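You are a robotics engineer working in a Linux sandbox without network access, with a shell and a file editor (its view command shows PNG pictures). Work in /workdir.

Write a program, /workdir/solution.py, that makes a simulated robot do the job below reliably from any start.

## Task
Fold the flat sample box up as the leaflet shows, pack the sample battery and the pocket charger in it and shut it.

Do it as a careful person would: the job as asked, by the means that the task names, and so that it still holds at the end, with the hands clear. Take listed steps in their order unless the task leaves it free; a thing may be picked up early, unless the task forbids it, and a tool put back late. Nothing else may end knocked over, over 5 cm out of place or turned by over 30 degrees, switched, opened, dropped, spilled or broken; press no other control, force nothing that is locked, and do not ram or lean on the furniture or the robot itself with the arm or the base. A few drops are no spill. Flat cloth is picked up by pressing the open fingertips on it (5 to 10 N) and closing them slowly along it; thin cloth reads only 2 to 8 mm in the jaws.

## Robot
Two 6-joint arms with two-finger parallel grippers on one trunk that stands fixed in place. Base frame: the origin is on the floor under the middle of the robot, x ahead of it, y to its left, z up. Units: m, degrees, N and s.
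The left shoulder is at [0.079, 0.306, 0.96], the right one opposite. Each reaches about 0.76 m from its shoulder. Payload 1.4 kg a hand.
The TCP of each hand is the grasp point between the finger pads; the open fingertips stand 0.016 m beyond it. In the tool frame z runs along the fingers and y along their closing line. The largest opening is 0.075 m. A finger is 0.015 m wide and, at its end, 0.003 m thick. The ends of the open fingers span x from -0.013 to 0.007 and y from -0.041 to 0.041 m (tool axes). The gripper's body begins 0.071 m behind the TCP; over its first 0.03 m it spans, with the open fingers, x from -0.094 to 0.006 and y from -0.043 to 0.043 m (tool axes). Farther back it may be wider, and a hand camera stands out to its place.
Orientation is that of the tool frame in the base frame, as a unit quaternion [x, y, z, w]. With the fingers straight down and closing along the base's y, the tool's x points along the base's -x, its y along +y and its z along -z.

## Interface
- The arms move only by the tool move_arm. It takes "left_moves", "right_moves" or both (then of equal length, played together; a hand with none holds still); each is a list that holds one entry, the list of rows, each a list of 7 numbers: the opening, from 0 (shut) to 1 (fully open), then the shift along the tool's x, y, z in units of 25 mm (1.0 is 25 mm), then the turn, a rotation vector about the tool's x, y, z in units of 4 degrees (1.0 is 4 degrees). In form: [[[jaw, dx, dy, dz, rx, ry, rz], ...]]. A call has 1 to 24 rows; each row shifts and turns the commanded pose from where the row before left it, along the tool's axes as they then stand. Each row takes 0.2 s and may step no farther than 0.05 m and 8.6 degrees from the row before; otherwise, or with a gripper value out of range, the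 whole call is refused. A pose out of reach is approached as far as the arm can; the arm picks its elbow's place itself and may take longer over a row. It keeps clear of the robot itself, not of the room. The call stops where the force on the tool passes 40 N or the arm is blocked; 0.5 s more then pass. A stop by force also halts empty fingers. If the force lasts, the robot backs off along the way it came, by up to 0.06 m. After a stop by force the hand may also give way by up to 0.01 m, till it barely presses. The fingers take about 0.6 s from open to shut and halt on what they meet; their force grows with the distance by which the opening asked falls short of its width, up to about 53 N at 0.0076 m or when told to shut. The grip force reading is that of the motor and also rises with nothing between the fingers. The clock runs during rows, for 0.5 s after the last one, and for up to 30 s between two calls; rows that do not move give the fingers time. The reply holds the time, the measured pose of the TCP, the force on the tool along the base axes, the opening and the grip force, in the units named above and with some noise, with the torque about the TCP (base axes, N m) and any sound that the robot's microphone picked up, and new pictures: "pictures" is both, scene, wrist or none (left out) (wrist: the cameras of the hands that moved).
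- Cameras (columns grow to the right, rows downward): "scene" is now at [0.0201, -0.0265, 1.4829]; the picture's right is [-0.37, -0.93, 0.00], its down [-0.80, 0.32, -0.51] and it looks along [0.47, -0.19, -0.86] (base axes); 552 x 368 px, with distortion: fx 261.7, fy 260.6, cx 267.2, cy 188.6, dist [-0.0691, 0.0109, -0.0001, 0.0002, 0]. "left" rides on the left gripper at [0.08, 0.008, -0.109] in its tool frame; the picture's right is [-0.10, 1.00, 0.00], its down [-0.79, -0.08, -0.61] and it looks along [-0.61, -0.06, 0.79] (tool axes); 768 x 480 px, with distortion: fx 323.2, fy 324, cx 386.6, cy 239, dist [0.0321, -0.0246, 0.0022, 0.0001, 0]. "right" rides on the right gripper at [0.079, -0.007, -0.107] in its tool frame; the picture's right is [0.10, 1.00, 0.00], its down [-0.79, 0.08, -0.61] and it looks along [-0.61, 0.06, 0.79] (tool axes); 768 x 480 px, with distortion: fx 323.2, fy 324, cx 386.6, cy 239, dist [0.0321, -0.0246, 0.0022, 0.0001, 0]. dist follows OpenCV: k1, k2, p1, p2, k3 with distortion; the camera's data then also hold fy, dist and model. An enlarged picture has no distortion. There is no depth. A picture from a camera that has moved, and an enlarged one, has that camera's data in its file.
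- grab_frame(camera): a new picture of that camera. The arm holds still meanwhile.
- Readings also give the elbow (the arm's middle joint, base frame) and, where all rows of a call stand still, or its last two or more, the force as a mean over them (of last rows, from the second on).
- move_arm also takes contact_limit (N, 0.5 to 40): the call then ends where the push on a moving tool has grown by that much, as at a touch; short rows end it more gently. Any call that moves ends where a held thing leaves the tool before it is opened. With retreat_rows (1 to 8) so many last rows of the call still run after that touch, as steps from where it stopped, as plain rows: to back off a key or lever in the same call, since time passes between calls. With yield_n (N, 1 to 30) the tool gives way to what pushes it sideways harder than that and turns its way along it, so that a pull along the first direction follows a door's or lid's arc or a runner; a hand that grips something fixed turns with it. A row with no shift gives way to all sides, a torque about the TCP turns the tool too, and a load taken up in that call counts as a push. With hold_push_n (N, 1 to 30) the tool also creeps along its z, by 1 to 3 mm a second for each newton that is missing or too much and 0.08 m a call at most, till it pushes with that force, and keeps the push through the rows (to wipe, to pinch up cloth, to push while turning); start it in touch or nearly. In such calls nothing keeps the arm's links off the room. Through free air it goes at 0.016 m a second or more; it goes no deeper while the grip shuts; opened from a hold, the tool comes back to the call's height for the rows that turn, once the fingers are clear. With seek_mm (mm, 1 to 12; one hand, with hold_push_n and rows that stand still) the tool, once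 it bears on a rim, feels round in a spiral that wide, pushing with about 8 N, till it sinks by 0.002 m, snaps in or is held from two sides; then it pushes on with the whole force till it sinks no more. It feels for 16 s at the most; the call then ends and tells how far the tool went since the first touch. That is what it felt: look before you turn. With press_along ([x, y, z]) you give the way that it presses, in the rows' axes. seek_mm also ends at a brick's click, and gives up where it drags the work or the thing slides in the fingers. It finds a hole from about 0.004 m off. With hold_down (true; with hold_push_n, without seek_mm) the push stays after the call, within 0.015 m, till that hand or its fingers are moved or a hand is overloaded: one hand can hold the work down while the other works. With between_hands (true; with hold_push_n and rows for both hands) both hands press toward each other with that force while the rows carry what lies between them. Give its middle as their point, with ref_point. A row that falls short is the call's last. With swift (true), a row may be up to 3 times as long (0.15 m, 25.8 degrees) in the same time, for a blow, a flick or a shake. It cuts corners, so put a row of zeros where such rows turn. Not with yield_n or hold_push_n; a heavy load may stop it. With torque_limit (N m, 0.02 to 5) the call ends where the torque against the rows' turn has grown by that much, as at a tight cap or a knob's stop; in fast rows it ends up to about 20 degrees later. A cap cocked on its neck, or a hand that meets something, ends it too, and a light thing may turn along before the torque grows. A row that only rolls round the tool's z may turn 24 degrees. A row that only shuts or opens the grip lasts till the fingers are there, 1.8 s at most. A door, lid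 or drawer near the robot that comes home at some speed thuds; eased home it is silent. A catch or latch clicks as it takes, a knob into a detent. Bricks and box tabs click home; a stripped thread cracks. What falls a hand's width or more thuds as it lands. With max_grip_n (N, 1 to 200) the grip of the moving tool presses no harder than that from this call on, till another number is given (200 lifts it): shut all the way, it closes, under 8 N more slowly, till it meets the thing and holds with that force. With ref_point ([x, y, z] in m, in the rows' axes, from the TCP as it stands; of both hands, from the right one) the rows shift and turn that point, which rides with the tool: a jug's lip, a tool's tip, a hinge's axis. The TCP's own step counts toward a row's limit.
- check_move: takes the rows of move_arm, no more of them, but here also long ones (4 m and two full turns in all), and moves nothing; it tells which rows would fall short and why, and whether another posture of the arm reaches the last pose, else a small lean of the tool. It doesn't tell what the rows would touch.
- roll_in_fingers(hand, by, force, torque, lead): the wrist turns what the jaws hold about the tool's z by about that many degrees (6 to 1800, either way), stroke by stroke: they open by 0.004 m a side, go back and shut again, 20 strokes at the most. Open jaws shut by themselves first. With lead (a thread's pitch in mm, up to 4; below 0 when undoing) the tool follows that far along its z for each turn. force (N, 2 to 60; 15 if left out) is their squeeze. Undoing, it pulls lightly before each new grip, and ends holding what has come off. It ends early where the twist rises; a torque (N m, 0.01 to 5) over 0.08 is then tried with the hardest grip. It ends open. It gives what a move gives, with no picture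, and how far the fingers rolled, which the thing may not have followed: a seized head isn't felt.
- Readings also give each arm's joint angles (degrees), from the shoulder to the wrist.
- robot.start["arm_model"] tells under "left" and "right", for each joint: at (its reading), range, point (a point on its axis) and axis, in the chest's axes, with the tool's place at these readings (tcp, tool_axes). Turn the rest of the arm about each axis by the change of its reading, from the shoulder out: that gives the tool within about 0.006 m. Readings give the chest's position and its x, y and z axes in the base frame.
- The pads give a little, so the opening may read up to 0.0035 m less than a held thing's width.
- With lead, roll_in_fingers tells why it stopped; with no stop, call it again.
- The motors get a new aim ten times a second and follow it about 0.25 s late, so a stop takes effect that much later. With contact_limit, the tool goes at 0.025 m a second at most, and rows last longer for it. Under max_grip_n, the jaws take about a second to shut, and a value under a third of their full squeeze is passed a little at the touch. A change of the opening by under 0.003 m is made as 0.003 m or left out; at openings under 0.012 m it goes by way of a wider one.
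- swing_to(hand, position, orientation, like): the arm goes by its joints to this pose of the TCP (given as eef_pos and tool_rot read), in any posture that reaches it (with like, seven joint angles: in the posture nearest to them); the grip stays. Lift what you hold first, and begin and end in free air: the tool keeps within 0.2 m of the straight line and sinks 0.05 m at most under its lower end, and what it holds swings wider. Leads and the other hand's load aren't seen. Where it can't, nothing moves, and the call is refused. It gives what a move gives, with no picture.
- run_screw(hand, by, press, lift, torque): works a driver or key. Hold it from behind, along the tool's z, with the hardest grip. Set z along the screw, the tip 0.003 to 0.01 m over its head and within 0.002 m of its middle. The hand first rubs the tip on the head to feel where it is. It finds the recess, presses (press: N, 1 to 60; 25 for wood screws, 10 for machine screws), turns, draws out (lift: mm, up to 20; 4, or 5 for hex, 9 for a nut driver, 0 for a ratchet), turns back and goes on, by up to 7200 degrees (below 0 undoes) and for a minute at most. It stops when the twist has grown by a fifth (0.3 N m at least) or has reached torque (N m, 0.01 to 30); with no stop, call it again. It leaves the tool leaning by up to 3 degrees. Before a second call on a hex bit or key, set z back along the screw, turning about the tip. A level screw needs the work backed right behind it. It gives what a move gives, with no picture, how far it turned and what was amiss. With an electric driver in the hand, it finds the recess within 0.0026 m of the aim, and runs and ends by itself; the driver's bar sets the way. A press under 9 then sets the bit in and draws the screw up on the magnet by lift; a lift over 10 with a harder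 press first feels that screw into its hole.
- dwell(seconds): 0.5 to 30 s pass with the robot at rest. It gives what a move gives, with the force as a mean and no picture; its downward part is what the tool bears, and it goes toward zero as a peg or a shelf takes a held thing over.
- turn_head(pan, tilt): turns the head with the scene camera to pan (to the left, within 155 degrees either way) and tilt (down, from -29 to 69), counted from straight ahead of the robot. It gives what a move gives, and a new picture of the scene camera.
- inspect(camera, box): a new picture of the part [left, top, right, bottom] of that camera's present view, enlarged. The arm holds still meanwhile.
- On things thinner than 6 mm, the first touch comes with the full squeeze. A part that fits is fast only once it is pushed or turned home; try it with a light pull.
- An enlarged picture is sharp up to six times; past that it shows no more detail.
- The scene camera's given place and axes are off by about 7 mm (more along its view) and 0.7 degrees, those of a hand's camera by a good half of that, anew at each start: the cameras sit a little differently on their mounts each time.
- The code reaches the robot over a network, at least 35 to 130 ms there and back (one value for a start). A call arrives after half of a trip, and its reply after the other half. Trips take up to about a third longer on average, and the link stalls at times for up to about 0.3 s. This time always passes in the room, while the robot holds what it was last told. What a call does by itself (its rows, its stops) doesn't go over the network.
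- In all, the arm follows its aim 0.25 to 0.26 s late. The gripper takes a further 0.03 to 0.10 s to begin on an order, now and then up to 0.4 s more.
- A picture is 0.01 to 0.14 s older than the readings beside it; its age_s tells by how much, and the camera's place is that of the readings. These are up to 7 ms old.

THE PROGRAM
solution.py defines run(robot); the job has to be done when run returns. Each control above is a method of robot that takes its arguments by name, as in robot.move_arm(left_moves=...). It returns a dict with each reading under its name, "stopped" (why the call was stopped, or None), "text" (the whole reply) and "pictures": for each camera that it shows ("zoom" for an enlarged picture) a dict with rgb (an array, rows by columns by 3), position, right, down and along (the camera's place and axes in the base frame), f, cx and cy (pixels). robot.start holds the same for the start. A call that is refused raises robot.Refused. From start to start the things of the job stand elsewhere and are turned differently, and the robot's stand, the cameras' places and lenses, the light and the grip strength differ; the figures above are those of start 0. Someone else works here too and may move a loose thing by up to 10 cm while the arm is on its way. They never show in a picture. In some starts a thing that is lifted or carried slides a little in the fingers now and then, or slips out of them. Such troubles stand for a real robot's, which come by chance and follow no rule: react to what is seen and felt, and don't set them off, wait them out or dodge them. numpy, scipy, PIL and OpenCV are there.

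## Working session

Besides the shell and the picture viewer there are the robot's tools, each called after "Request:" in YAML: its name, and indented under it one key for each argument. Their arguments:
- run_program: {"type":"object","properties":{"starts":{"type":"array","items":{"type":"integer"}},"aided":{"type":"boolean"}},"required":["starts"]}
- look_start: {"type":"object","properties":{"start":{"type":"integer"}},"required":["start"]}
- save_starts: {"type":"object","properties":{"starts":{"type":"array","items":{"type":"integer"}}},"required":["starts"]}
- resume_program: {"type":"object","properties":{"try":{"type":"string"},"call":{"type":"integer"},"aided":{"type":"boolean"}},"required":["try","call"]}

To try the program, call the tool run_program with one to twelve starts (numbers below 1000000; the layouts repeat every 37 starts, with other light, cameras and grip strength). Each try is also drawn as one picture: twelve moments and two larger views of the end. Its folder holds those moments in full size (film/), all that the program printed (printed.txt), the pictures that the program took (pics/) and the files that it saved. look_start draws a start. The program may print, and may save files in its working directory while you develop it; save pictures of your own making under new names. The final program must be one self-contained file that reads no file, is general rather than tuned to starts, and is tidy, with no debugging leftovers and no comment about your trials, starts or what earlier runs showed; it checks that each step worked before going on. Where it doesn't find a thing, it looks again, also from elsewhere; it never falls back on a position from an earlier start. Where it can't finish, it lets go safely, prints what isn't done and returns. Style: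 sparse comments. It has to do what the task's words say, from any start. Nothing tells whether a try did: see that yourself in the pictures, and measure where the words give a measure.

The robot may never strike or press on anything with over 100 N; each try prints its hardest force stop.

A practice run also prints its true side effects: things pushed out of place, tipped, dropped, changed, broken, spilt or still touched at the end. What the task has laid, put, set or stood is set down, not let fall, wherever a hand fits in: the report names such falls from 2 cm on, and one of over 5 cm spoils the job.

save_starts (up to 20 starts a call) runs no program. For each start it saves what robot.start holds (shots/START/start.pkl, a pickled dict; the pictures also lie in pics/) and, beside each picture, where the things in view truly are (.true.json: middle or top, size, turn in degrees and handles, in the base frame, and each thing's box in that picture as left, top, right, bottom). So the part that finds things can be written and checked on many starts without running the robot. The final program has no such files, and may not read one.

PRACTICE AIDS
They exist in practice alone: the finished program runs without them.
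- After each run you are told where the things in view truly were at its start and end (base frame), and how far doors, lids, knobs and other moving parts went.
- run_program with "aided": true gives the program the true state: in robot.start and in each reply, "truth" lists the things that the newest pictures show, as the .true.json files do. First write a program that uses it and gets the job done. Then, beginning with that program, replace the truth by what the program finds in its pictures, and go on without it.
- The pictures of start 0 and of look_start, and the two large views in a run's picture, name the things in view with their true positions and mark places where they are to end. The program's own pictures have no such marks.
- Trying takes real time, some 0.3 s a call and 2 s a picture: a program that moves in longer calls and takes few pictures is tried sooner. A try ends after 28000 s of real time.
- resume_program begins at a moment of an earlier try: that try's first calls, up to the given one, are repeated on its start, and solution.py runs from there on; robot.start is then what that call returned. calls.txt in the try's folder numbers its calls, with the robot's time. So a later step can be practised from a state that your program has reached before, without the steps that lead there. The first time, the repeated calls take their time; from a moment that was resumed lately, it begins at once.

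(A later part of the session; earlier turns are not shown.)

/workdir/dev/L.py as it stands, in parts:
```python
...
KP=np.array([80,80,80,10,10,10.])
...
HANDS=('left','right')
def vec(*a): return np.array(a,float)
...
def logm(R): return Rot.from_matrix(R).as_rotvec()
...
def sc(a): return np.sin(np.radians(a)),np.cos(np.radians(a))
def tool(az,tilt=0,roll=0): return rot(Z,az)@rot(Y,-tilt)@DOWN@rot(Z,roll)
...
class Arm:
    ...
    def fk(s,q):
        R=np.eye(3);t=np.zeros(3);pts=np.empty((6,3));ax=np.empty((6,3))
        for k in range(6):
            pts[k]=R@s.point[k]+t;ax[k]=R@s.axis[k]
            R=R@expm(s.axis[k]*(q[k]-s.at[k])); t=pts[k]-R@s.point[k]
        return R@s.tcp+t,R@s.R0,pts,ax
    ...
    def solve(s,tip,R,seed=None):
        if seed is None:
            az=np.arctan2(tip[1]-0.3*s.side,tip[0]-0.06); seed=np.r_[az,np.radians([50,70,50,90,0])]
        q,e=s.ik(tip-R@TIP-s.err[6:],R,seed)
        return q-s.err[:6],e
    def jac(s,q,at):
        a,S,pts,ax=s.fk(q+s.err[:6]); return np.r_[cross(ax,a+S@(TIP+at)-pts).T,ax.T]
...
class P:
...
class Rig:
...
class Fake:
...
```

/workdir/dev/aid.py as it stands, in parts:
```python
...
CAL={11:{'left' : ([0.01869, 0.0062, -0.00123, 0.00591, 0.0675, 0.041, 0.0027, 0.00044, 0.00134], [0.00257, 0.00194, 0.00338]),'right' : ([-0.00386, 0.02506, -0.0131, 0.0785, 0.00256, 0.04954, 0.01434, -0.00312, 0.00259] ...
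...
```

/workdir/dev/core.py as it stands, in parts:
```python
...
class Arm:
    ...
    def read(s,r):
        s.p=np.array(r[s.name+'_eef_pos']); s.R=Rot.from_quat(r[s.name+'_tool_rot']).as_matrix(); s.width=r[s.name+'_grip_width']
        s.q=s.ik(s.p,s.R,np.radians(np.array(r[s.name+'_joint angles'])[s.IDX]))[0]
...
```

```bash
cd /workdir && cat dev/core.py
```

```text
import numpy as np
import cv2
from scipy.ndimage import map_coordinates
from scipy.spatial.transform import Rotation as Rot
np.set_printoptions(precision=4,suppress=True,linewidth=200)
X,Y,Z=np.eye(3)
TABLE=0.74
DOWN=np.diag([-1.,1,-1])
KP=np.array([80,80,80,10,10,10.])
TIP=np.array([0,0,0.016])
HANDS=('left','right')
def vec(*a): return np.array(a,float)
def unit(v): return np.asarray(v,float)/np.linalg.norm(v)
def expm(v): return cv2.Rodrigues(np.asarray(v,float))[0]
def logm(R): return Rot.from_matrix(R).as_rotvec()
def rot(axis,deg): return expm(unit(axis)*np.radians(deg))
def sc(a): return np.sin(np.radians(a)),np.cos(np.radians(a))
def tool(az,tilt=0,roll=0): return rot(Z,az)@rot(Y,-tilt)@DOWN@rot(Z,roll)
def cross(a,b):
    a,b=np.asarray(a),np.asarray(b)
    return np.stack([a[...,1]*b[...,2]-a[...,2]*b[...,1],a[...,2]*b[...,0]-a[...,0]*b[...,2],a[...,0]*b[...,1]-a[...,1]*b[...,0]],-1)
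def project(pic,P):
    d=np.asarray(P,float)-pic['position']; z=np.maximum(d@pic['along'],1e-3); x=d@pic['right']/z; y=d@pic['down']/z
    k1,k2,p1,p2,k3=pic.get('dist',[0]*5); r=x*x+y*y; k=1+k1*r+k2*r*r+k3*r**3
    return np.stack([pic['cx']+pic['f']*(x*k+2*p1*x*y+p2*(r+2*x*x)),pic['cy']+pic.get('fy',pic['f'])*(y*k+p1*(r+2*y*y)+2*p2*x*y)],-1)
class Arm:
    IDX=[0,1,3,4,5,6]
    def __init__(s,start,name):
        m=start['arm_model'][name]; i=s.IDX; s.name=name; s.side=1 if name=='left' else -1
        chest=vec(0,0,0.96)
        s.at=np.radians(np.array(m['at'])[i]); s.axis=np.array([unit(a) for a in np.array(m['axis'])[i]])
        s.point=np.array(m['point'])[i]+chest; s.lim=np.radians(np.array(m['range'])[i])
        s.tcp=np.array(m['tcp'])+chest; s.R0=Rot.from_matrix(np.array(m['tool_axes']).T).as_matrix()
        s.err=np.zeros(9); s.cov=np.diag([.012,.012,.012,.04,.04,.015,.008,.008,.005])**2; s.eye=np.zeros(3)
        s.read(start); s.cmd=(s.p,s.R); s.jaw=min(1,s.width/0.075); s.aim=s.q
    def read(s,r):
        s.p=np.array(r[s.name+'_eef_pos']); s.R=Rot.from_quat(r[s.name+'_tool_rot']).as_matrix(); s.width=r[s.name+'_grip_width']
        s.q=s.ik(s.p,s.R,np.radians(np.array(r[s.name+'_joint angles'])[s.IDX]))[0]
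    def fk(s,q):
        R=np.eye(3);t=np.zeros(3);pts=np.empty((6,3));ax=np.empty((6,3))
        for k in range(6):
            pts[k]=R@s.point[k]+t;ax[k]=R@s.axis[k]
            R=R@expm(s.axis[k]*(q[k]-s.at[k])); t=pts[k]-R@s.point[k]
        return R@s.tcp+t,R@s.R0,pts,ax
    def ik(s,p,R,q,it=40):
        for _ in range(it):
            a,S,pts,ax=s.fk(q); e=np.r_[p-a,0.2*logm(R@S.T)]
            if e@e<1e-9: break
            J=np.r_[cross(ax,a-pts).T,0.2*ax.T]
            d=np.linalg.solve(J.T@J+1e-5*np.eye(6),J.T@e)
            q=np.clip(q+d*min(1,0.4/np.abs(d).max()),s.lim[:,0],s.lim[:,1])
        return q,np.linalg.norm(e)
    def real(s,q=None):
        p,R,pts,ax=s.fk((s.q if q is None else q)+s.err[:6])
        return p+R@TIP+s.err[6:],R
    def solve(s,tip,R,seed=None):
        if seed is None:
            az=np.arctan2(tip[1]-0.3*s.side,tip[0]-0.06); seed=np.r_[az,np.radians([50,70,50,90,0])]
        q,e=s.ik(tip-R@TIP-s.err[6:],R,seed)
        return q-s.err[:6],e
    def jac(s,q,at):
        a,S,pts,ax=s.fk(q+s.err[:6]); return np.r_[cross(ax,a+S@(TIP+at)-pts).T,ax.T]
    def felt(s,at=(0,0,0)):
        qc=s.ik(*s.cmd,s.q)[0]; w=1/vec(1,1,1,.12,.12,.12)
        return np.linalg.lstsq(s.jac(s.q,at)[:3].T*w[:,None],KP*(qc-s.q)*w,rcond=None)[0]
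    def learn(s,tip,R,C):
        p,S=s.real(); H=np.c_[s.jac(s.q,np.zeros(3)),np.eye(6)[:,:3]]; e=np.r_[tip-p,logm(R@S.T)]
        G=s.cov@H.T@np.linalg.inv(H@s.cov@H.T+C+np.diag([.001]*3+[.007]*3)**2)
        s.err=s.err+G@e; s.cov=s.cov-G@H@s.cov
        return e
class P:
    def __init__(s,point,R,jaw=None,force=(0,0,0),at=(0,0,0)):
        s.at=np.asarray(at,float); s.tip=np.asarray(point,float)-R@s.at; s.R=R; s.jaw=jaw; s.force=np.asarray(force,float)
class Rig:
    def __init__(s,robot):
        s.robot=robot; s.last=robot.start; s.arm={h:Arm(robot.start,h) for h in HANDS}
    def take(s,r):
        s.last=r
        for a in s.arm.values(): a.read(r)
        return r
    def rows(s,a,way,step,turn):
        p,R=a.cmd; out=[]
        for w in way:
            if isinstance(w,P):
                a.aim,e=a.solve(w.tip,w.R,a.aim)
                if e>0.002: print('UNREACHABLE',a.name,e)
                q=a.aim+a.jac(a.aim,w.at)[:3].T@w.force/KP; jaw=w.jaw
            else: q,jaw=w; a.aim=q
            if jaw is not None: a.jaw=jaw
            t,S,_,_=a.fk(q); rv=logm(R.T@S)
            n=max(1,int(np.ceil(max(np.linalg.norm(t-p)/step,np.degrees(np.linalg.norm(rv))/turn)-1e-9)))
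            for i in range(n):
                out.append([a.jaw,*(R.T@(t-p)/n/0.025),*(np.degrees(rv)/n/4)]); R=R@expm(rv/n)
            p,R=t,S
        a.cmd=(p,R)
        return out
    def go(s,left=None,right=None,step=0.04,turn=8,pictures=None,**kw):
        rows={h:s.rows(s.arm[h],w if isinstance(w,list) else [w],step,turn) for h,w in zip(HANDS,(left,right)) if w}
        n=max(map(len,rows.values()))
        for h in rows: rows[h]+=[[s.arm[h].jaw,0,0,0,0,0,0]]*(n-len(rows[h]))
        for i in range(0,n,24):
            a={h+'_moves':[[[float(v) for v in x] for x in r[i:i+24]]] for h,r in rows.items()}
            if pictures and i+24>=n: a['pictures']=pictures
            r=s.take(s.robot.move_arm(**a,**kw)); bad=False
            for h in rows:
                short=[k for k in r if k.startswith(h+' hand')]
                if short or r['stopped']:
                    print('STOP',h,r['stopped'],[(k,r[k]) for k in short]); a=s.arm[h]; a.cmd=(a.p,a.R); a.aim=a.q; bad=True
            if bad: break
        return s.last
    def swing(s,h,w,lift=0.04,n=6):
        a=s.arm[h]; q=a.solve(w.tip,w.R)[0]; out=[]
        for u in np.linspace(0,1,n+1)[1:]:
            m=a.aim+(q-a.aim)*u; J=a.jac(m,np.zeros(3))[:3]
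            out.append((m+J.T@np.linalg.solve(J@J.T+1e-3*np.eye(3),Z*lift*np.sin(np.pi*u)),w.jaw))
        return out
def hand_balls(w=0.0):
    B=[]
    for z,x,r in ((-.012,-.002,.009),(-.03,-.012,.013),(-.055,-.028,.02)):
        for y in (-1,1): B.append([x,y*(w/2+0.002),z,r])
    for z in (-.107,-.135):
        for x in (-.074,-.044,-.014):
            for y in (-.023,.023): B.append([x,y,z,.024])
    B+=[[.03,0,-.14,.014],[.055,0,-.14,.014],[.088,0,-.135,.027]]
    return np.array(B)
def balls(a,q,w=0.0):
    p,R,pts,ax=a.fk(q+a.err[:6]); H=hand_balls(w); H[:,:3]=p+R@TIP+H[:,:3]@R.T
    L=[[*pts[3],.04],[*pts[4],.036],[*pts[5],.036],[*(pts[4]-ax[4]*0.04),.04]]+[[*(pts[3]+(pts[2]-pts[3])*u),.04] for u in (.25,.5,.75,1)]
    B=np.r_[H,L]; B[:,:3]+=a.err[6:]
    return B
def gap(A,B): return (np.linalg.norm(A[:,None,:3]-B[None,:,:3],axis=2)-A[:,3:]-B[:,3]).min()
def trunk_gap(B):
    dx=B[:,0]-0.166;dz=B[:,2]-0.868
    return (np.hypot(np.maximum(dx,0),np.maximum(dz,0))+np.minimum(np.maximum(dx,dz),0)-B[:,3]).min()
def table_gap(B): return (B[6:,2]-TABLE-B[6:,3]).min()
```

```bash
cd /workdir && cat dev/aid.py && cat dev/e9.py && head -c 6000 runs/022_start5/printed.txt
```

```text
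HALF=[(0,-.1892),(.032,-.1892),(.034,-.1924),(.062,-.1924),(.064,-.1892),(.0812,-.1892),(.0837,-.1316),(.088,-.1265),(.090,-.124),(.133,-.124),(.1428,-.104),(.1428,-.0643),(.1445,-.0643),(.1445,.0643),(.1428,.0643),(.1428,.104),(.133,.124),(.090,.124),(.0863,.1256),(.0824,.132),(.0915,.1335),(.103,.142),(.1155,.158),(.131,.185),(.131,.222),(.0824,.241),(.0824,.2487),(.0768,.2487),(.0654,.2978),(0,.2978)]
OUT=np.array(HALF+[(-x,y) for x,y in HALF[-2:0:-1]])
def samples(poly,step=0.004,trim=0.003):
    P=[];N=[]
    for a,b in zip(poly,np.roll(poly,-1,0)):
        L=np.linalg.norm(b-a)
        if L<0.009: continue
        t=(b-a)/L
        for u in np.linspace(trim,L-trim,max(2,int(L/step))): P.append(a+t*u);N.append([t[1],-t[0]])
    return np.array(P),np.array(N)
P2,N2=samples(OUT)
P3=np.c_[P2,0*P2[:,0]+0.003];N3=np.c_[N2,0*N2[:,0]]
def moved(pic,x):
    R=Rot.from_rotvec(x[3:]).as_matrix(); q=dict(pic)
    q['position']=np.array(pic['position'])+x[:3]
    for k in ('right','down','along'): q[k]=R@pic[k]
    return q
def fitcam(pic,O,B,draw=None):
    im=pic['rgb'].astype(np.float32); c=cv2.GaussianBlur(im[...,0]-im[...,2],(0,0),0.7); g=im.mean(2)
    W=O+P3@B.T; Nw=N3@B.T; H,Wd=c.shape
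    for reach in (45,30,20,12,8,5,4,3,3):
        d=W-pic['position']; z=d@pic['along']
        uv=project(pic,W); n=project(pic,W+0.001*Nw)-uv; t=project(pic,W+0.001*np.cross(Z,Nw))-uv
        t/=np.linalg.norm(t,axis=1)[:,None]; m=np.c_[t[:,1],-t[:,0]]; m*=np.sign((m*n).sum(1))[:,None]
        ok=(z>0.03)&(np.hypot(d@pic['right'],d@pic['down'])<1.5*z)&(uv[:,0]>4)&(uv[:,0]<Wd-5)&(uv[:,1]>4)&(uv[:,1]<H-5)
        s=np.arange(-reach-2,reach+2.01,0.5); Q=uv[ok,None]+m[ok,None]*s[:,None]
        pr=map_coordinates(c,[Q[...,1],Q[...,0]],order=1,mode='nearest'); gr=map_coordinates(g,[Q[...,1],Q[...,0]],order=1,mode='nearest')
        e=pr[:,:-4]-pr[:,4:]; k=np.clip(np.argmax(e*(1-0.3*np.abs(s[2:-2])/reach),1),1,e.shape[1]-2); i=np.arange(len(k))
        a,b,cc=e[i,k-1],e[i,k],e[i,k+1]; off=s[2:-2][k]+0.25*np.clip((a-cc)/np.minimum(a-2*b+cc,-1e-6),-2,2)
        far=map_coordinates(g,(uv[ok]+m[ok]*(off+7)[:,None]).T[::-1],order=1,mode='nearest')
        good=(b>18)&(far>90)
        facing=(Nw[ok]*d[ok]).sum(1)<0
        J=np.stack([((project(moved(pic,np.eye(6)[j]*1e-4),W[ok])-uv[ok])*m[ok]).sum(1)/1e-4 for j in range(6)],1)
        x=np.zeros(6)
        for _ in range(6):
            r=off-J@x; w=good*np.where(facing,0.3,1)/(1+(r/(reach/4))**2)**2
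            A=J.T@(J*w[:,None])+np.diag([1,1,1,.04,.04,.04])*(reach*40)**2
            x=np.linalg.solve(A,J.T@(w*off))
        pic=moved(pic,x)
    inl=good&(np.abs(r)<1.5)
    if draw:
        o=pic['rgb'][...,::-1].copy()
        for p,k in zip(project(pic,W[ok]),inl): cv2.circle(o,(int(round(p[0])),int(round(p[1]))),1,(0,200,0) if k else (0,0,255),-1)
        cv2.imwrite(draw,o)
    A=J.T@(J*w[:,None])
    return pic,inl.sum(),good.sum(),np.std(r[inl]),A

def arr(pic): return {k:(np.array(v) if isinstance(v,(list,tuple)) else v) for k,v in pic.items()}
def axes(pic): return np.c_[pic['right'],pic['down'],pic['along']]
def ray(pic,uv):
    K=np.array([[pic['f'],0,pic['cx']],[0,pic.get('fy',pic['f']),pic['cy']],[0,0,1.]])
    n=cv2.undistortPoints(np.asarray(uv,float).reshape(-1,1,2),K,np.array(pic.get('dist',[0.]*5),float)).reshape(-1,2)
    return np.c_[n,np.ones(len(n))]@axes(pic).T
def apexes(pic,a,S,w):
    out=[]
    g=pic['rgb'].astype(np.float32).max(2)
    for sy in (-1,1):
        u,v=project(pic,a+S@[0.003,sy*(w/2+0.0015),0.016]).round().astype(int)
        win=cv2.resize(cv2.GaussianBlur(g[v-40:v+50,u-40:u+40],(0,0),0.6),None,fx=4,fy=4,interpolation=cv2.INTER_CUBIC)
        lo,hi=np.percentile(win[-40:],12),np.percentile(win[:120],40)
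        if hi<lo+50: return None
        n,lab,st,_=cv2.connectedComponentsWithStats((win<(lo+hi)/2).astype(np.uint8))
        k=np.bincount(lab[-1],minlength=n)[1:].argmax()+1; y,x=np.nonzero(lab==k); top=y<y.min()+14
        if y.min()<10 or not 100<top.sum()<450: return None
        out.append([(x[top].mean()+0.5)/4-0.5+u-40,(y[top].mean()+0.5)/4-0.5+v-40])
    return np.array(out)
def tipseen(r,h):
    pic=arr(r['pictures'][h]); a=np.array(r[h+'_eef_pos']);S=Rot.from_quat(r[h+'_tool_rot']).as_matrix(); w=r[h+'_grip_width']
    uv=apexes(pic,a,S,w)
    if uv is None: return None
    d=ray(pic,uv)@S; c=np.array([0.08,0.008 if h=='left' else -0.008,-0.109])
    t=np.linalg.lstsq(np.c_[-d[0],d[1]],[0,w+0.003,0],rcond=None)[0]
    t=t.mean()*0+1/np.linalg.norm(d,axis=1)*np.linalg.norm([0.003-c[0],0,0.016-c[2]])/np.linalg.norm((d/np.linalg.norm(d,axis=1)[:,None])[:,[0,2]],axis=1)
    P=d*t[:,None]; s=(w+0.003)/(P[1,1]-P[0,1])
    return c+s*P.mean(0),(P[1]-P[0])*s

def boxpose(r):
    for t in r['truth']:
        if t['name']=='flat sample box':
            O=np.array(t['centre']);O[2]=0.74; return O,rot(Z,t['yaw'])
def tell(r,tag=''):
    out=[]
    for t in r.get('truth',[]):
        n=t['name'].replace('flat sample box','').strip()
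        if n=='': out.insert(0,f"box {t['centre']} yaw {t['yaw']} tilt {t.get('tilt')}")
        elif 'now' in t and abs(t['now'])>0.4: out.append(f"{n}={t['now']}")
    print('  T',tag,'; '.join(out))
def measure(g,h,O,B):
    a=g.arm[h]; pic=arr(g.last['pictures'][h]); p,R=a.real(); D=R@a.R.T
    guess=dict(pic); guess['position']=p-R@(TIP+a.eye)+D@(pic['position']-a.p)
    for k in ('right','down','along'): guess[k]=D@pic[k]
    q,n,good,sd,A=fitcam(guess,O,B); E=axes(q)@axes(guess).T
    tip=q['position']+E@(p-guess['position']); M=np.eye(6); M[:3,3:]=-np.cross(tip-q['position'],np.eye(3)).T
    return tip,E@R,M@np.linalg.inv(A+1e-3*np.eye(6))@M.T*0.16,n,good
def park(g,h): return P([0.27,0.5*g.arm[h].side,0.96],tool(20*g.arm[h].side),0)
def calibrate(g,O,B):
    for h in HANDS:
        a=g.arm[h]; sg=a.side; shots=[]
        for d,az,tilt in (((-0.05,0.14,0.07),-30,0),((-0.08,0.04,0.06),-75,30),((0.06,0.03,0.07),-60,15)):
            g.go(**{h:g.swing(h,P(vec(O[0]+d[0],O[1]+0.04+sg*d[1],TABLE+d[2]),tool(sg*az,tilt),1))},pictures='wrist',step=0.045)
            t=tipseen(g.last,h)
            if t is not None: shots.append(t[0]-vec(.0059,-.0004,.0144)); a.eye=np.median(shots,0)
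            tip,R,C,n,good=measure(g,h,O,B); e=a.learn(tip,R,C)
            print('cal',h,n,good,(e[:3]*1e3).round(1),np.degrees(e[3:]).round(1),(a.eye*1e3).round(1))
        g.go(**{h:g.swing(h,park(g,h))},step=0.045)
def begin(robot):
    g=Rig(robot); g.go(left=park(g,'left'),right=park(g,'right'),max_grip_n=15)
    O,B=boxpose(robot.turn_head(pan=0,tilt=60)); calibrate(g,O,B)
    for h in HANDS: print('CAL',repr(h),':',(g.arm[h].err.round(5).tolist(),g.arm[h].eye.round(5).tolist()))
    return g,O,B
def state(g,h,O,B,tag='',at=(0,0,0)):
    a=g.arm[h]; p,R=a.real(); print(tag,h[0],'tip mm',((p+R@np.array(at)-O)@B*1e3).round(1),'F',(a.felt(at)@B).round(1),'w',a.width)
def snap(g,tag='',zoom=None):
    if zoom is None: r=g.robot.grab_frame(camera='scene')
    else: r=g.robot.inspect(camera='scene',box=zoom)
    tell(r,tag); return r
def check(g,L,Rr,tag=''):
    out=[];Bs=[]
    for h,w in zip(HANDS,(L,Rr)):
        a=g.arm[h]; q,e=a.solve(w.tip,w.R); b=balls(a,q,(w.jaw or 0)*0.075); Bs.append(b)
        out.append(f"{h[0]} e{e*1e3:.0f} q{np.degrees(q).round().astype(int)} trunk {trunk_gap(b)*1e3:.0f} tab {table_gap(b)*1e3:.0f}")
    print(tag,*out,'gap %.0f'%(gap(*Bs)*1e3))
class Fake:
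    def __init__(s,k=17):
        import pickle; s.start=pickle.load(open(f'/workdir/shots/{k}/start.pkl','rb'))
CAL={11:{'left' : ([0.01869, 0.0062, -0.00123, 0.00591, 0.0675, 0.041, 0.0027, 0.00044, 0.00134], [0.00257, 0.00194, 0.00338]),'right' : ([-0.00386, 0.02506, -0.0131, 0.0785, 0.00256, 0.04954, 0.01434, -0.00312, 0.00259], [-0.00108, -0.00271, 0.00658])}}
def resume(robot,k):
    import os
    print('has model','arm_model' in robot.start,'sees workdir',os.path.exists('/workdir/dev'),os.getcwd())
    g=Rig(robot)
    for h in HANDS: g.arm[h].err,g.arm[h].eye=map(np.array,CAL[k][h])
    O,B=boxpose(snap(g,'resumed')); return g,O,B
def drag(g,h,p,R,d,press=8):
    a=g.arm[h]; F=vec(0,0,-press)
    g.go(**{h:[P(p+Z*0.015,R,0),P(p,R),P(p,R,force=F),P(p,R,force=F)]},step=0.02)
    p=a.real()[0]; u=unit(d); f=0.45*press
    g.go(**{h:[P(p,R,force=F+u*f),P(p+d,R,force=F+u*f),P(p+d,R,force=F+u*f)]},step=0.008)
    print('dragged',a.real()[0]-p,a.felt())
    p=a.real()[0]; g.go(**{h:[P(p,R,force=F),P(p,R),P(p+Z*0.03,R)]})
def quick(robot,k):
    g=Rig(robot)
    for h in HANDS: g.arm[h].err,g.arm[h].eye=map(np.array,CAL[k][h])
    g.go(left=park(g,'left'),right=park(g,'right'),max_grip_n=15)
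    return (g,*boxpose(robot.turn_head(pan=0,tilt=60)))
CAL[5]={'left' : ([0.01616, 0.00193, 0.00139, 0.05837, 0.05271, -0.05082, 0.01667, -0.00101, -0.00146], [-0.00067, 0.00159, 0.0007]),'right' : ([0.00549, 0.00595, 0.0016, 0.0173, -0.00784, 0.0251, 0.00736, -0.00255, 0.00187], [0.00093, 0.00045, 0.00018])}
def brief(g,h,O,B,tag='',at=(0,0,0)):
    a=g.arm[h]; p,R=a.real(); r=g.robot.grab_frame(camera='scene')
    s=' '.join(f"{t['name'][16:]}={t['now']}" for t in r['truth'] if abs(t.get('now',0))>1.5)
    b=[f"{t['centre']} {t['yaw']} {t['tilt']}" for t in r['truth'] if t['name']=='flat sample box']
    print(tag,((p+R@np.array(at)-O)@B*1e3).round(1),'F',(a.felt(at)@B).round(1),*b,s); return r
def run(robot):
    g,O,B=quick(robot,5); L,Rr=g.arm['left'],g.arm['right']
    sx=1; u=B@vec(sx,0,0)
    H=B@tool(-90,20); hat=vec(0.0075,0,0); p=O+B@vec(-0.025*sx,0.0,0.003)
    def hold(f): return P(p,H,0,vec(0,0,-22)+f*u,hat)
    T=B@tool(90,20); at=vec(0.0075,0.003*np.sign(-u@T[:,1]),0); h0=O+B@vec(0.0865*sx,-0.01,0.0015)
    def arc(th,N,Ft,r=0.058,d=-0.0015):
        s,c=sc(th); a=u*c+Z*s; t=Z*c-u*s
        return P(h0+a*r+t*d,T,0,-N*a+Ft*t,at)
    check(g,hold(0),arc(0,0,0));check(g,hold(0),arc(60,0,0))
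    g.go(left=g.swing('left',P(p+Z*0.03,H,0,at=hat)),right=g.swing('right',arc(0,0,0,0.066,0.03),0.08))
    g.go(left=[P(p,H,at=hat),hold(0),hold(0)],right=[arc(0,0,0,0.066),arc(0,0,-4,0.066)],step=0.02); brief(g,'right',O,B,'down',at)
    g.go(left=[hold(4),hold(8),hold(8)],right=[arc(0,7,-2),arc(0,13,-2),arc(0,13,-2)],step=0.02); brief(g,'right',O,B,'push',at); state(g,'left',O,B,'',hat)
    for th in (4,8,12,16,20,25,30,36,43,50):
        g.go(left=[hold(8*sc(th)[1])],right=[arc(th,13,min(6,1+th*0.25))],step=0.006); brief(g,'right',O,B,th,at)
    state(g,'left',O,B,'',hat)
    g.go(left=[hold(0)],right=[arc(40,3,1),arc(30,0,0),arc(30,0,0,0.09)],step=0.01); snap(g,'RELEASED')
    g.go(left=[P(p,H,at=hat),P(p+Z*0.08,H,at=hat)])
 l e0 q[ 49  45  92  24  74 -36] trunk 148 tab 75 r e0 q[ 26  67  50  52  73 -64] trunk 199 tab 72 gap 40
 l e0 q[ 49  45  92  24  74 -36] trunk 148 tab 75 r e0 q[ 27  55  62  52  73 -62] trunk 228 tab 123 gap 38
down [150.2 -10.7  -1.2] F [ 0.5  0.4 -4.1] [0.386, -0.048, 0.741] 0.0 0 
STOP left stopped in row 8 (right hand): the arm was blocked (hand on something outside); the commanded pose is now the measured one []
STOP right stopped in row 8 (right hand): the arm was blocked (hand on something outside); the commanded pose is now the measured one []
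push [156.6  -8.9   0.9] F [0. 0. 0.] [0.385, -0.049, 0.742] 0.0 0 
 l tip mm [-28.9   3.7   6.1] F [0. 0. 0.] w 0.0
4 [134.9  -9.4  10.3] F [-11.8   0.   -1.4] [0.385, -0.049, 0.741] 0.0 0 right side=10.8
STOP left stopped in row 1 (right hand): the arm was blocked (hand on something outside); the commanded pose is now the measured one []
STOP right stopped in row 1 (right hand): the arm was blocked (hand on something outside); the commanded pose is now the measured one []
8 [160.5  -8.4  16. ] F [0. 0. 0.] [0.384, -0.05, 0.742] 0.0 0 
STOP right None [('right hand out of reach, approached as far as the arm can', 'row 19 (row 19: the arm would meet the other arm; short by 0.005 m and 1.0 degrees)')]
12 [ 25.1 -19.8  14.6] F [0. 0. 0.] [0.386, -0.05, 0.741] 0.0 0 
16 [ 27.2 -19.6  14.2] F [ 0.1 -0.3 -0.7] [0.386, -0.05, 0.741] 0.0 0 
STOP right None [('right hand out of reach, approached as far as the arm can', 'row 1 (row 1: the arm would meet the other arm; short by 0.003 m and 0.0 degrees)')]
20 [ 24.  -21.7  13.3] F [0. 0. 0.] [0.386, -0.05, 0.741] 0.0 0 
STOP left stopped in row 2 (left hand): the arm was blocked (hand on something outside); the commanded pose is now the measured one []
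STOP right stopped in row 2 (left hand): the arm was blocked (hand on something outside); the commanded pose is now the measured one []
25 [ 23.1 -21.3  14.2] F [0. 0. 0.] [0.385, -0.051, 0.742] 0.0 0 
STOP left None [('left hand out of reach, approached as far as the arm can', 'row 11 (row 11: the arm would meet the other arm; short by 0.005 m and 1.0 degrees)')]
30 [ 15.  -24.4  16.5] F [ 0.4 -0.1  0.7] [0.385, -0.051, 0.741] 0.0 0 
STOP left stopped in row 2 (left hand): the arm was blocked (hand on something outside); the commanded pose is now the measured one []
STOP right stopped in row 2 (left hand): the arm was blocked (hand on something outside); the commanded pose is now the measured one []
36 [ 15.3 -25.7  16.8] F [0. 0. 0.] [0.385, -0.051, 0.742] 0.0 0 
STOP left None [('left hand out of reach, approached as far as the arm can', 'row 9 (row 9: the arm would meet the other arm; short by 0.006 m and 1.0 degrees)')]
43 [  5.1 -30.4  17.8] F [ 0.8 -0.2  1.2] [0.385, -0.051, 0.741] 0.0 0 
STOP left stopped in row 1 (left hand): the arm was blocked (hand on something outside); the commanded pose is now the measured one []
STOP right stopped in row 1 (left hand): the arm was blocked (hand on something outside); the commanded pose is now the measured one []
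50 [  4.9 -31.1  17.6] F [0. 0. 0.] [0.384, -0.052, 0.742] 0.0 0 
 l tip mm [-32.2   2.9   6.1] F [0. 0. 0.] w 0.0
  T RELEASED box [0.384, -0.052, 0.741] yaw 0.0 tilt 0
```

View /workdir/start0/pics/000_scene.png

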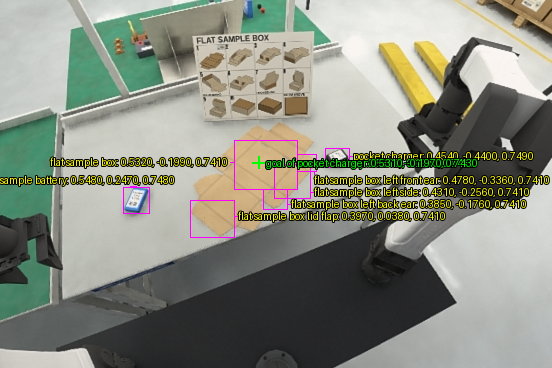

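```bash
cd /workdir && ls pics runs/022_start5 runs/019_start11 runs/002_start0/pics shots/5 shots/5/pics 2>/dev/null | head -120; cat runs/022_start5/calls.txt | head -40
```

```text
pics:
all.png
c00.png
c01.png
c02.png
c03.png
c04.png
c05.png
c06.png
c07.png
c08.png
c09.png
c10.png
c11.png
c12.png
c13.png
c14.png
c15.png
c16.png
c17.png
c18.png
c19.png
c20.png
c21.png
c22.png
c23.png
c24.png
c25.png
c26.png
c27.png
c63.png
c64.png
c65.png
c66.png
c67.png
c68.png
c69.png
c70.png
c71.png
c72.png
c73.png
c74.png
c75.png
c76.png
c77.png
c78.png
c79.png
c80.png
c81.png
c82.png
c83.png
c84.png
c85.png
c86.png
c87.png
c88.png
leaf.png
rect.png
s.png

runs/002_start0/pics:
000_left.json
000_left.png
000_right.json
000_right.png
000_scene.json
000_scene.png
001_zoom.json
001_zoom.png
002_zoom.json
002_zoom.png
003_zoom.json
003_zoom.png
004_zoom.json
004_zoom.png
005_zoom.json
005_zoom.png
006_zoom.json
006_zoom.png

runs/019_start11:
calls.txt
film
film.png
pics
printed.txt
solution.py

runs/022_start5:
calls.txt
film
film.png
pics
printed.txt
solution.py

shots/5:
pics
start.pkl

shots/5/pics:
000_left.json
000_left.png
000_left.true.json
000_right.json
000_right.png
000_right.true.json
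000_scene.json
000_scene.png
000_scene.true.json
1 2.7 s move_arm
2 3.9 s turn_head
3 8.5 s move_arm
4 10.7 s move_arm
5 10.8 s grab_frame
6 13.6 s move_arm
7 13.7 s grab_frame
8 18.3 s move_arm
9 18.4 s grab_frame
10 19.7 s move_arm
11 19.8 s grab_frame
12 24.2 s move_arm
13 24.3 s grab_frame
14 25.1 s move_arm
15 25.2 s grab_frame
16 26.1 s move_arm
17 26.1 s grab_frame
18 27.1 s move_arm
19 27.2 s grab_frame
20 30.0 s move_arm
21 30.1 s grab_frame
22 31.0 s move_arm
23 31.1 s grab_frame
24 33.5 s move_arm
25 33.6 s grab_frame
26 34.4 s move_arm
27 34.5 s grab_frame
28 39.0 s move_arm
29 39.1 s grab_frame
30 40.9 s move_arm
```

View /workdir/pics/leaf.png

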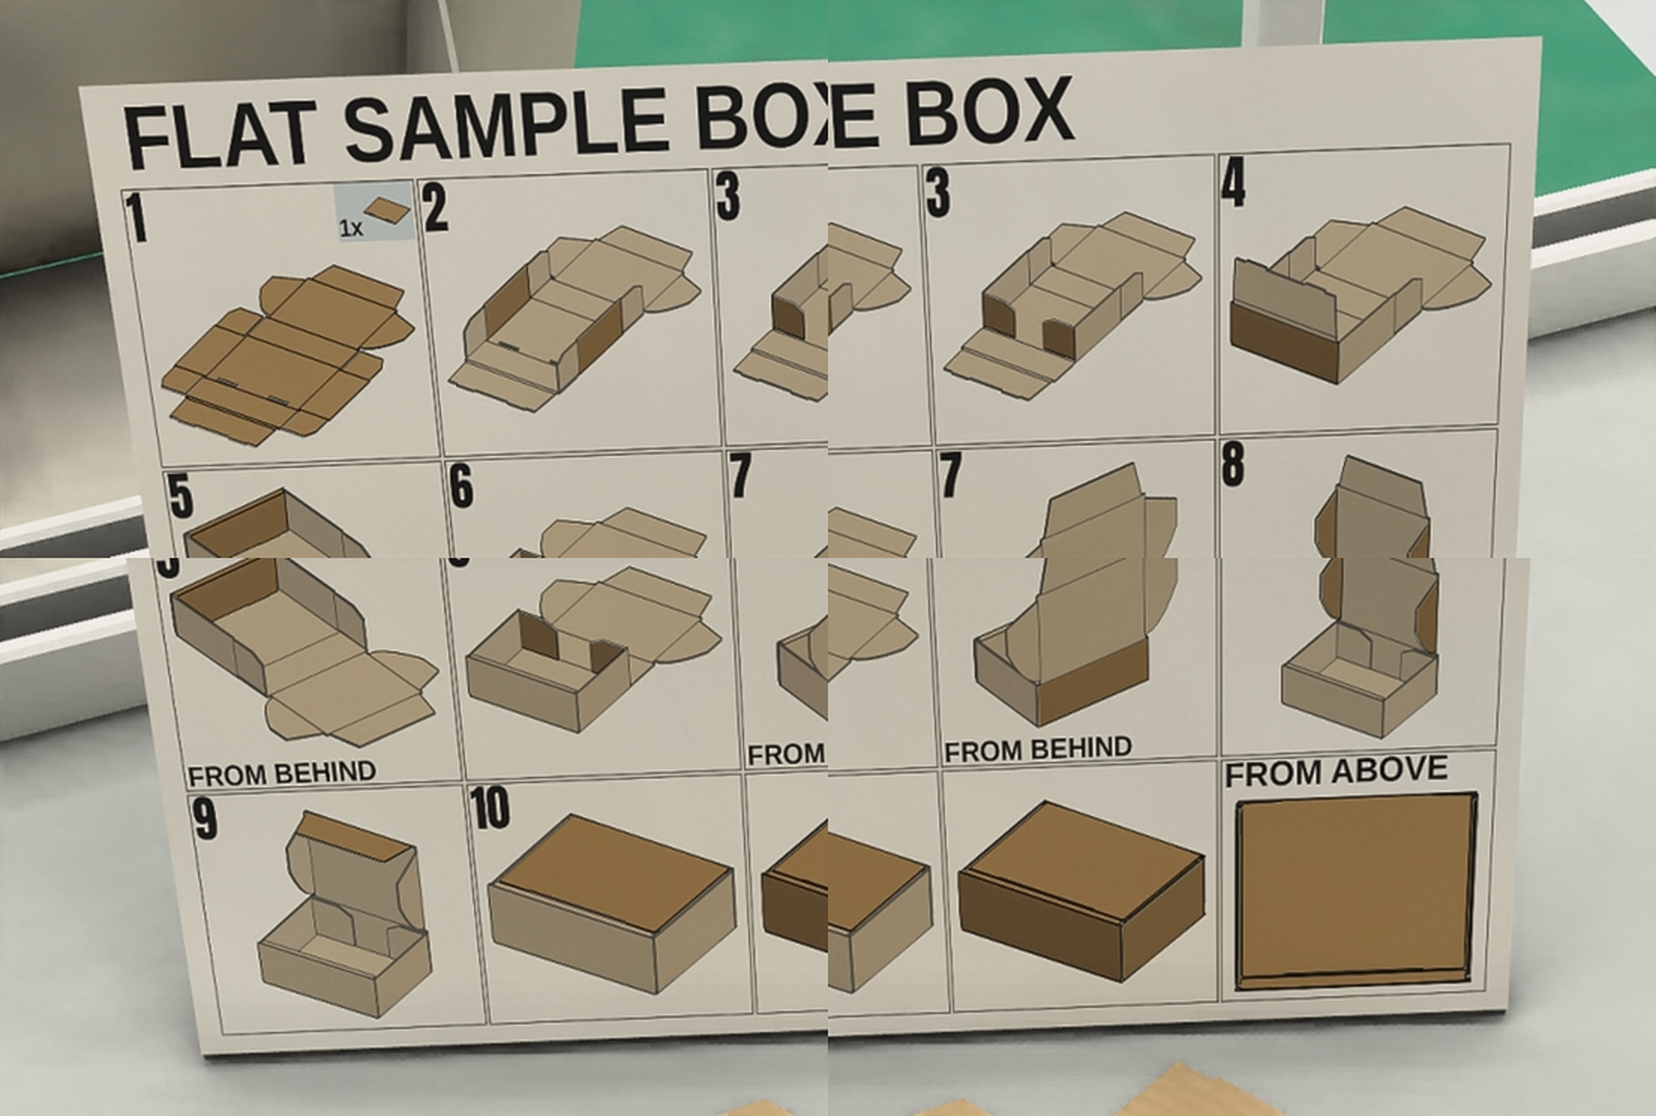

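View /workdir/runs/022_start5/film.png

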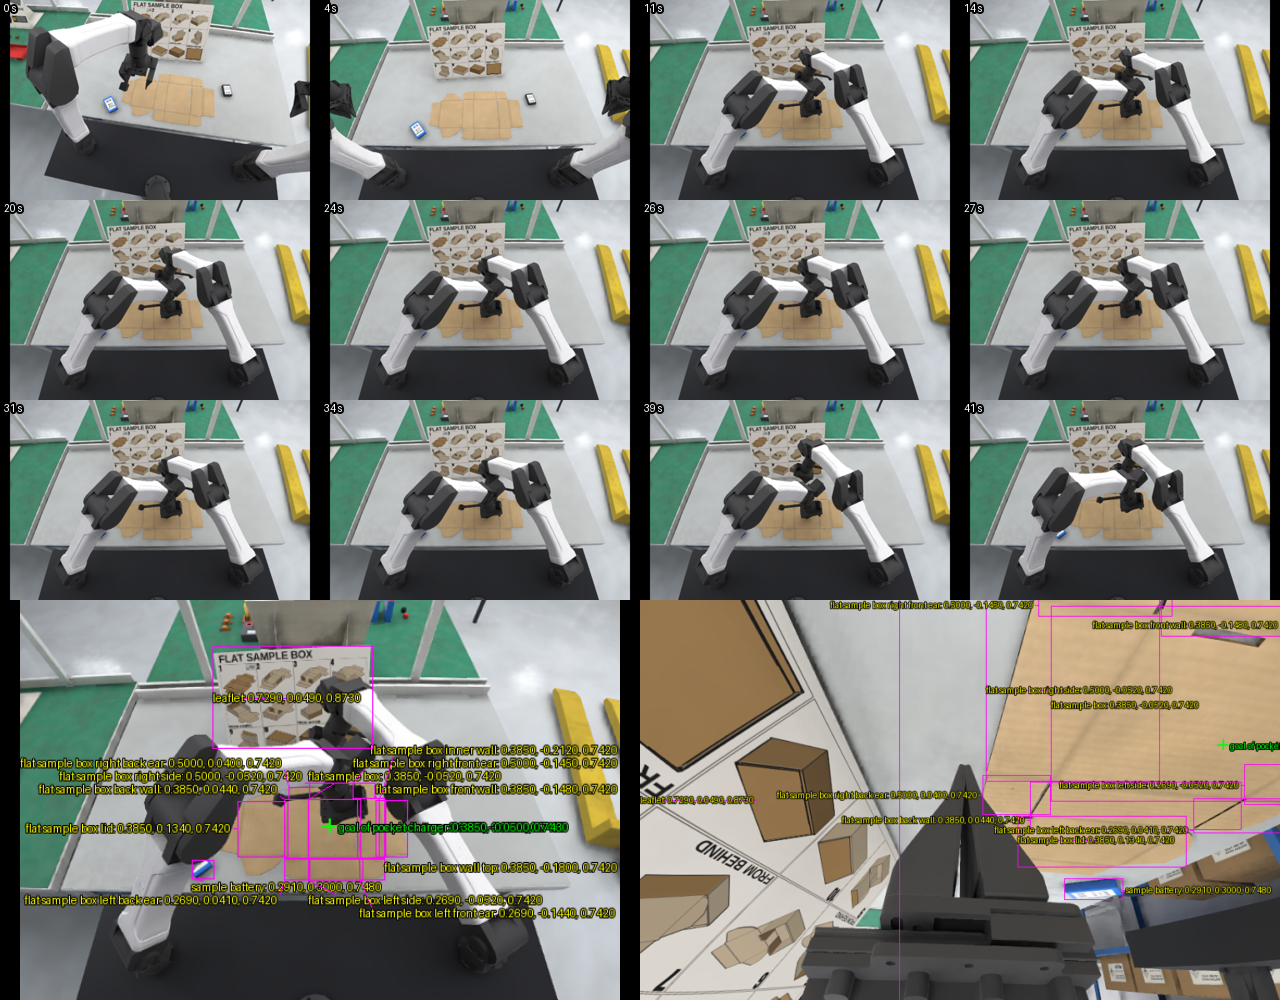

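```bash
cd /workdir/dev && cat L.py | head -5; cat > o2.py <<'E'
from L import *
g=Rig(Fake(5)); L_,Rr=g.arm['left'],g.arm['right']
for h in HANDS: g.arm[h].err,g.arm[h].eye=map(np.array,CAL[5][h])
O=vec(0.386,-0.048,0.74);B=np.eye(3);u=X
def off(a,w):
    q,e=a.solve(w.tip,w.R); dq=a.jac(q,w.at)[:3].T@w.force/KP; p0,R0,pts,ax=a.fk(q); p1,R1,_,_=a.fk(q+dq)
    return f"q{np.degrees(q).round()} dq{np.degrees(dq).round(1)} dp {np.linalg.norm(p1-p0)*1e3:.0f} dR {np.degrees(np.linalg.norm(logm(R1@R0.T))):.1f} lever4 {np.linalg.norm(w.tip-pts[3]):.3f} lever5 {np.linalg.norm(w.tip-pts[4]):.3f}"
H=B@tool(-90,20); hat=vec(0.0075,0,0); p=O+B@vec(-0.025,0.0,0.003)
print('hold',off(L_,P(p,H,0,vec(8,0,-22),hat)))
T=B@tool(90,20); at=vec(0.0075,0.003*np.sign(-u@T[:,1]),0); h0=O+B@vec(0.0865,-0.01,0.0015)
def arc(th,N,Ft,r=0.058,d=-0.0015):
    s,c=sc(th); a=u*c+Z*s; t=Z*c-u*s
    return P(h0+a*r+t*d,T,0,-N*a+Ft*t,at)
for a in ((0,7,-2),(0,13,-2),(4,13,2),(8,13,3),(25,10,5),(45,8,3)): print(a,off(Rr,arc(*a)))
m=Fake(5).start['arm_model']['right']
for k in m: print(k,np.round(m[k],3).tolist() if k!='note' else m[k])
E
python3 o2.py; cat ../shots/5/pics/000_scene.true.json | head -c 2500
```

```text
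import numpy as np
import cv2
from scipy.ndimage import map_coordinates
from scipy.spatial.transform import Rotation as Rot
np.set_printoptions(precision=4,suppress=True,linewidth=200)
{"time_s": 0.0, "things": [{"name": "flat sample box", "centre": [0.386, -0.048, 0.741], "size": [0.173, 0.133, 0.003], "yaw": 0.0, "tilt": 0, "foot_top_z": [0.74, 0.743], "box": [284, 152, 335, 211]}, {"name": "sample battery", "centre": [0.291, 0.3, 0.748], "size": [0.05, 0.085, 0.017], "yaw": 130.0, "tilt": 0, "foot_top_z": [0.74, 0.757], "box": [171, 176, 199, 209]}, {"name": "flat sample box inside", "top": [0.386, -0.047, 0.743], "size": [0.146, 0.096], "yaw": 0.0}, {"name": "pocket charger", "centre": [0.467, -0.303, 0.749], "size": [0.044, 0.068, 0.018], "yaw": -81.0, "tilt": 0, "foot_top_z": [0.74, 0.758], "box": [389, 155, 409, 178]}, {"name": "flat sample box left lid wing", "centre": [0.282, 0.141, 0.741], "handles": [[0.262, 0.155, 0.741]], "moves": "turns", "axis": [0.0, 1.0, 0.0], "pivot": [0.304, 0.138, 0.741], "now": 0.0, "shut_open": [90.0, 0.0], "box": [223, 195, 261, 214]}, {"name": "flat sample box lid", "centre": [0.386, 0.138, 0.741], "moves": "turns", "axis": [1.0, 0.0, 0.0], "pivot": [0.386, 0.076, 0.741], "now": -0.0, "shut_open": [90.0, 0.0], "box": [221, 146, 272, 200]}, {"name": "flat sample box left back ear", "centre": [0.27, 0.044, 0.741], "handles": [[0.282, 0.067, 0.741]], "moves": "turns", "axis": [1.0, 0.0, 0.0], "pivot": [0.27, 0.015, 0.741], "now": 0.0, "shut_open": [90.0, 0.0], "box": [261, 203, 285, 224]}, {"name": "flat sample box lid flap", "centre": [0.386, 0.224, 0.741], "handles": [[0.385, 0.241, 0.741]], "moves": "turns", "axis": [1.0, 0.0, 0.0], "pivot": [0.386, 0.199, 0.741], "now": -0.0, "shut_open": [90.0, 0.0], "box": [205, 147, 233, 192]},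 {"name": "flat sample box back wall", "centre": [0.386, 0.047, 0.741], "moves": "turns", "axis": [1.0, 0.0, 0.0], "pivot": [0.386, 0.018, 0.741], "now": -0.0, "shut_open": [90.0, 0.0], "box": [263, 149, 291, 205]}, {"name": "flat sample box right lid wing", "centre": [0.489, 0.141, 0.741], "handles": [[0.51, 0.156, 0.741]], "moves": "turns", "axis": [0.0, -1.0, 0.0], "pivot": [0.468, 0.138, 0.741], "now": 0.0, "shut_open": [90.0, 0.0], "box": [235, 135, 270, 150]}, {"name": "flat sample box left side", "centre": [0.27, -0.049, 0.741], "moves": "turns", "axis": [0.0, 1.0, 0.0], "pivot": [0.299, -0.049, 0.741], "now": -0.0, "shut_open": [90.0, 0.0], "box": [282, 205, 331, 231]}, {"name": "flat sample box right back ear", "centre": [0.501, 0.044, 0.741], "handles": [[0.497, 0.067, 0.741]], "moves": "turns", "axis": [1.0, 0.0, 0.0], "pivot": [0.502, 0.015, 0.741], "now": 0.Traceback (most recent call last):
  File "/workdir/dev/o2.py", line 3, in <module>
    for h in HANDS: g.arm[h].err,g.arm[h].eye=map(np.array,CAL[5][h])
                                                           ^^^
NameError: name 'CAL' is not defined
```

```bash
cd /workdir/dev && cat > L.py <<'E'
exec(open('/workdir/dev/core.py').read()); exec(open('/workdir/dev/aid.py').read())
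E
python3 o2.py
```

```text
hold q[ 49.  45.  92.  24.  74. -36.] dq[-2.   6.   2.3 -3.9  7.6 -2.4] dp 69 dR 9.1 lever4 0.265 lever5 0.204
(0, 7, -2) q[ 26.  67.  50.  52.  73. -64.] dq[ 1.2  1.7  1.8  9.6 -3.3  2.1] dp 66 dR 14.2 lever4 0.263 lever5 0.198
(0, 13, -2) q[ 26.  67.  50.  52.  73. -64.] dq[ 2.3  2.6  3.1 17.7 -6.2  3.8] dp 113 dR 25.4 lever4 0.263 lever5 0.198
(4, 13, 2) q[ 26.  67.  50.  53.  73. -64.] dq[ 2.3  1.4  2.5 17.5 -6.5  3.9] dp 105 dR 23.8 lever4 0.263 lever5 0.198
(8, 13, 3) q[ 26.  66.  50.  53.  73. -64.] dq[ 2.3  1.4  2.5 17.8 -6.6  3.9] dp 105 dR 24.0 lever4 0.263 lever5 0.198
(25, 10, 5) q[ 26.  64.  52.  54.  73. -63.] dq[ 2.   1.3  2.2 15.  -5.5  3.3] dp 90 dR 20.4 lever4 0.263 lever5 0.198
(45, 8, 3) q[ 27.  59.  56.  54.  73. -63.] dq[ 1.4  2.1  2.2 10.7 -3.6  2.3] dp 74 dR 16.3 lever4 0.263 lever5 0.198
at [-36.47, 4.61, 0.0, 97.39, 77.42, 90.11, -36.46]
range [[-148.0, 173.0], [-88.0, 118.0], [0.0, 0.0], [2.0, 175.0], [-88.0, 88.0], [2.0, 178.0], [-118.0, 118.0]]
point [[0.06, -0.3, -0.041], [0.076, -0.312, 0.0], [0.076, -0.312, 0.0], [0.093, -0.324, 0.263], [0.296, -0.474, 0.271], [0.328, -0.498, 0.197], [0.297, -0.475, 0.162]]
axis [[0.0, 0.0, 1.0], [0.594, 0.804, 0.0], [0.0, 0.0, 0.0], [0.594, 0.804, 0.0], [0.594, 0.804, 0.0], [-0.804, 0.594, -0.01], [0.007, -0.008, -1.0]]Traceback (most recent call last):
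  File "/workdir/dev/o2.py", line 16, in <module>
    for k in m: print(k,np.round(m[k],3).tolist() if k!='note' else m[k])
                        ~~~~~~~~^^^^^^^^
    return _wrapfunc(a, 'round', decimals=decimals, out=out)
    return _wrapit(obj, method, *args, **kwds)
    result = getattr(arr, method)(*args, **kwds)
numpy._core._exceptions._UFuncOutputCastingError: Cannot cast ufunc 'multiply' output from dtype('float64') to dtype('bool') with casting rule 'same_kind'
```

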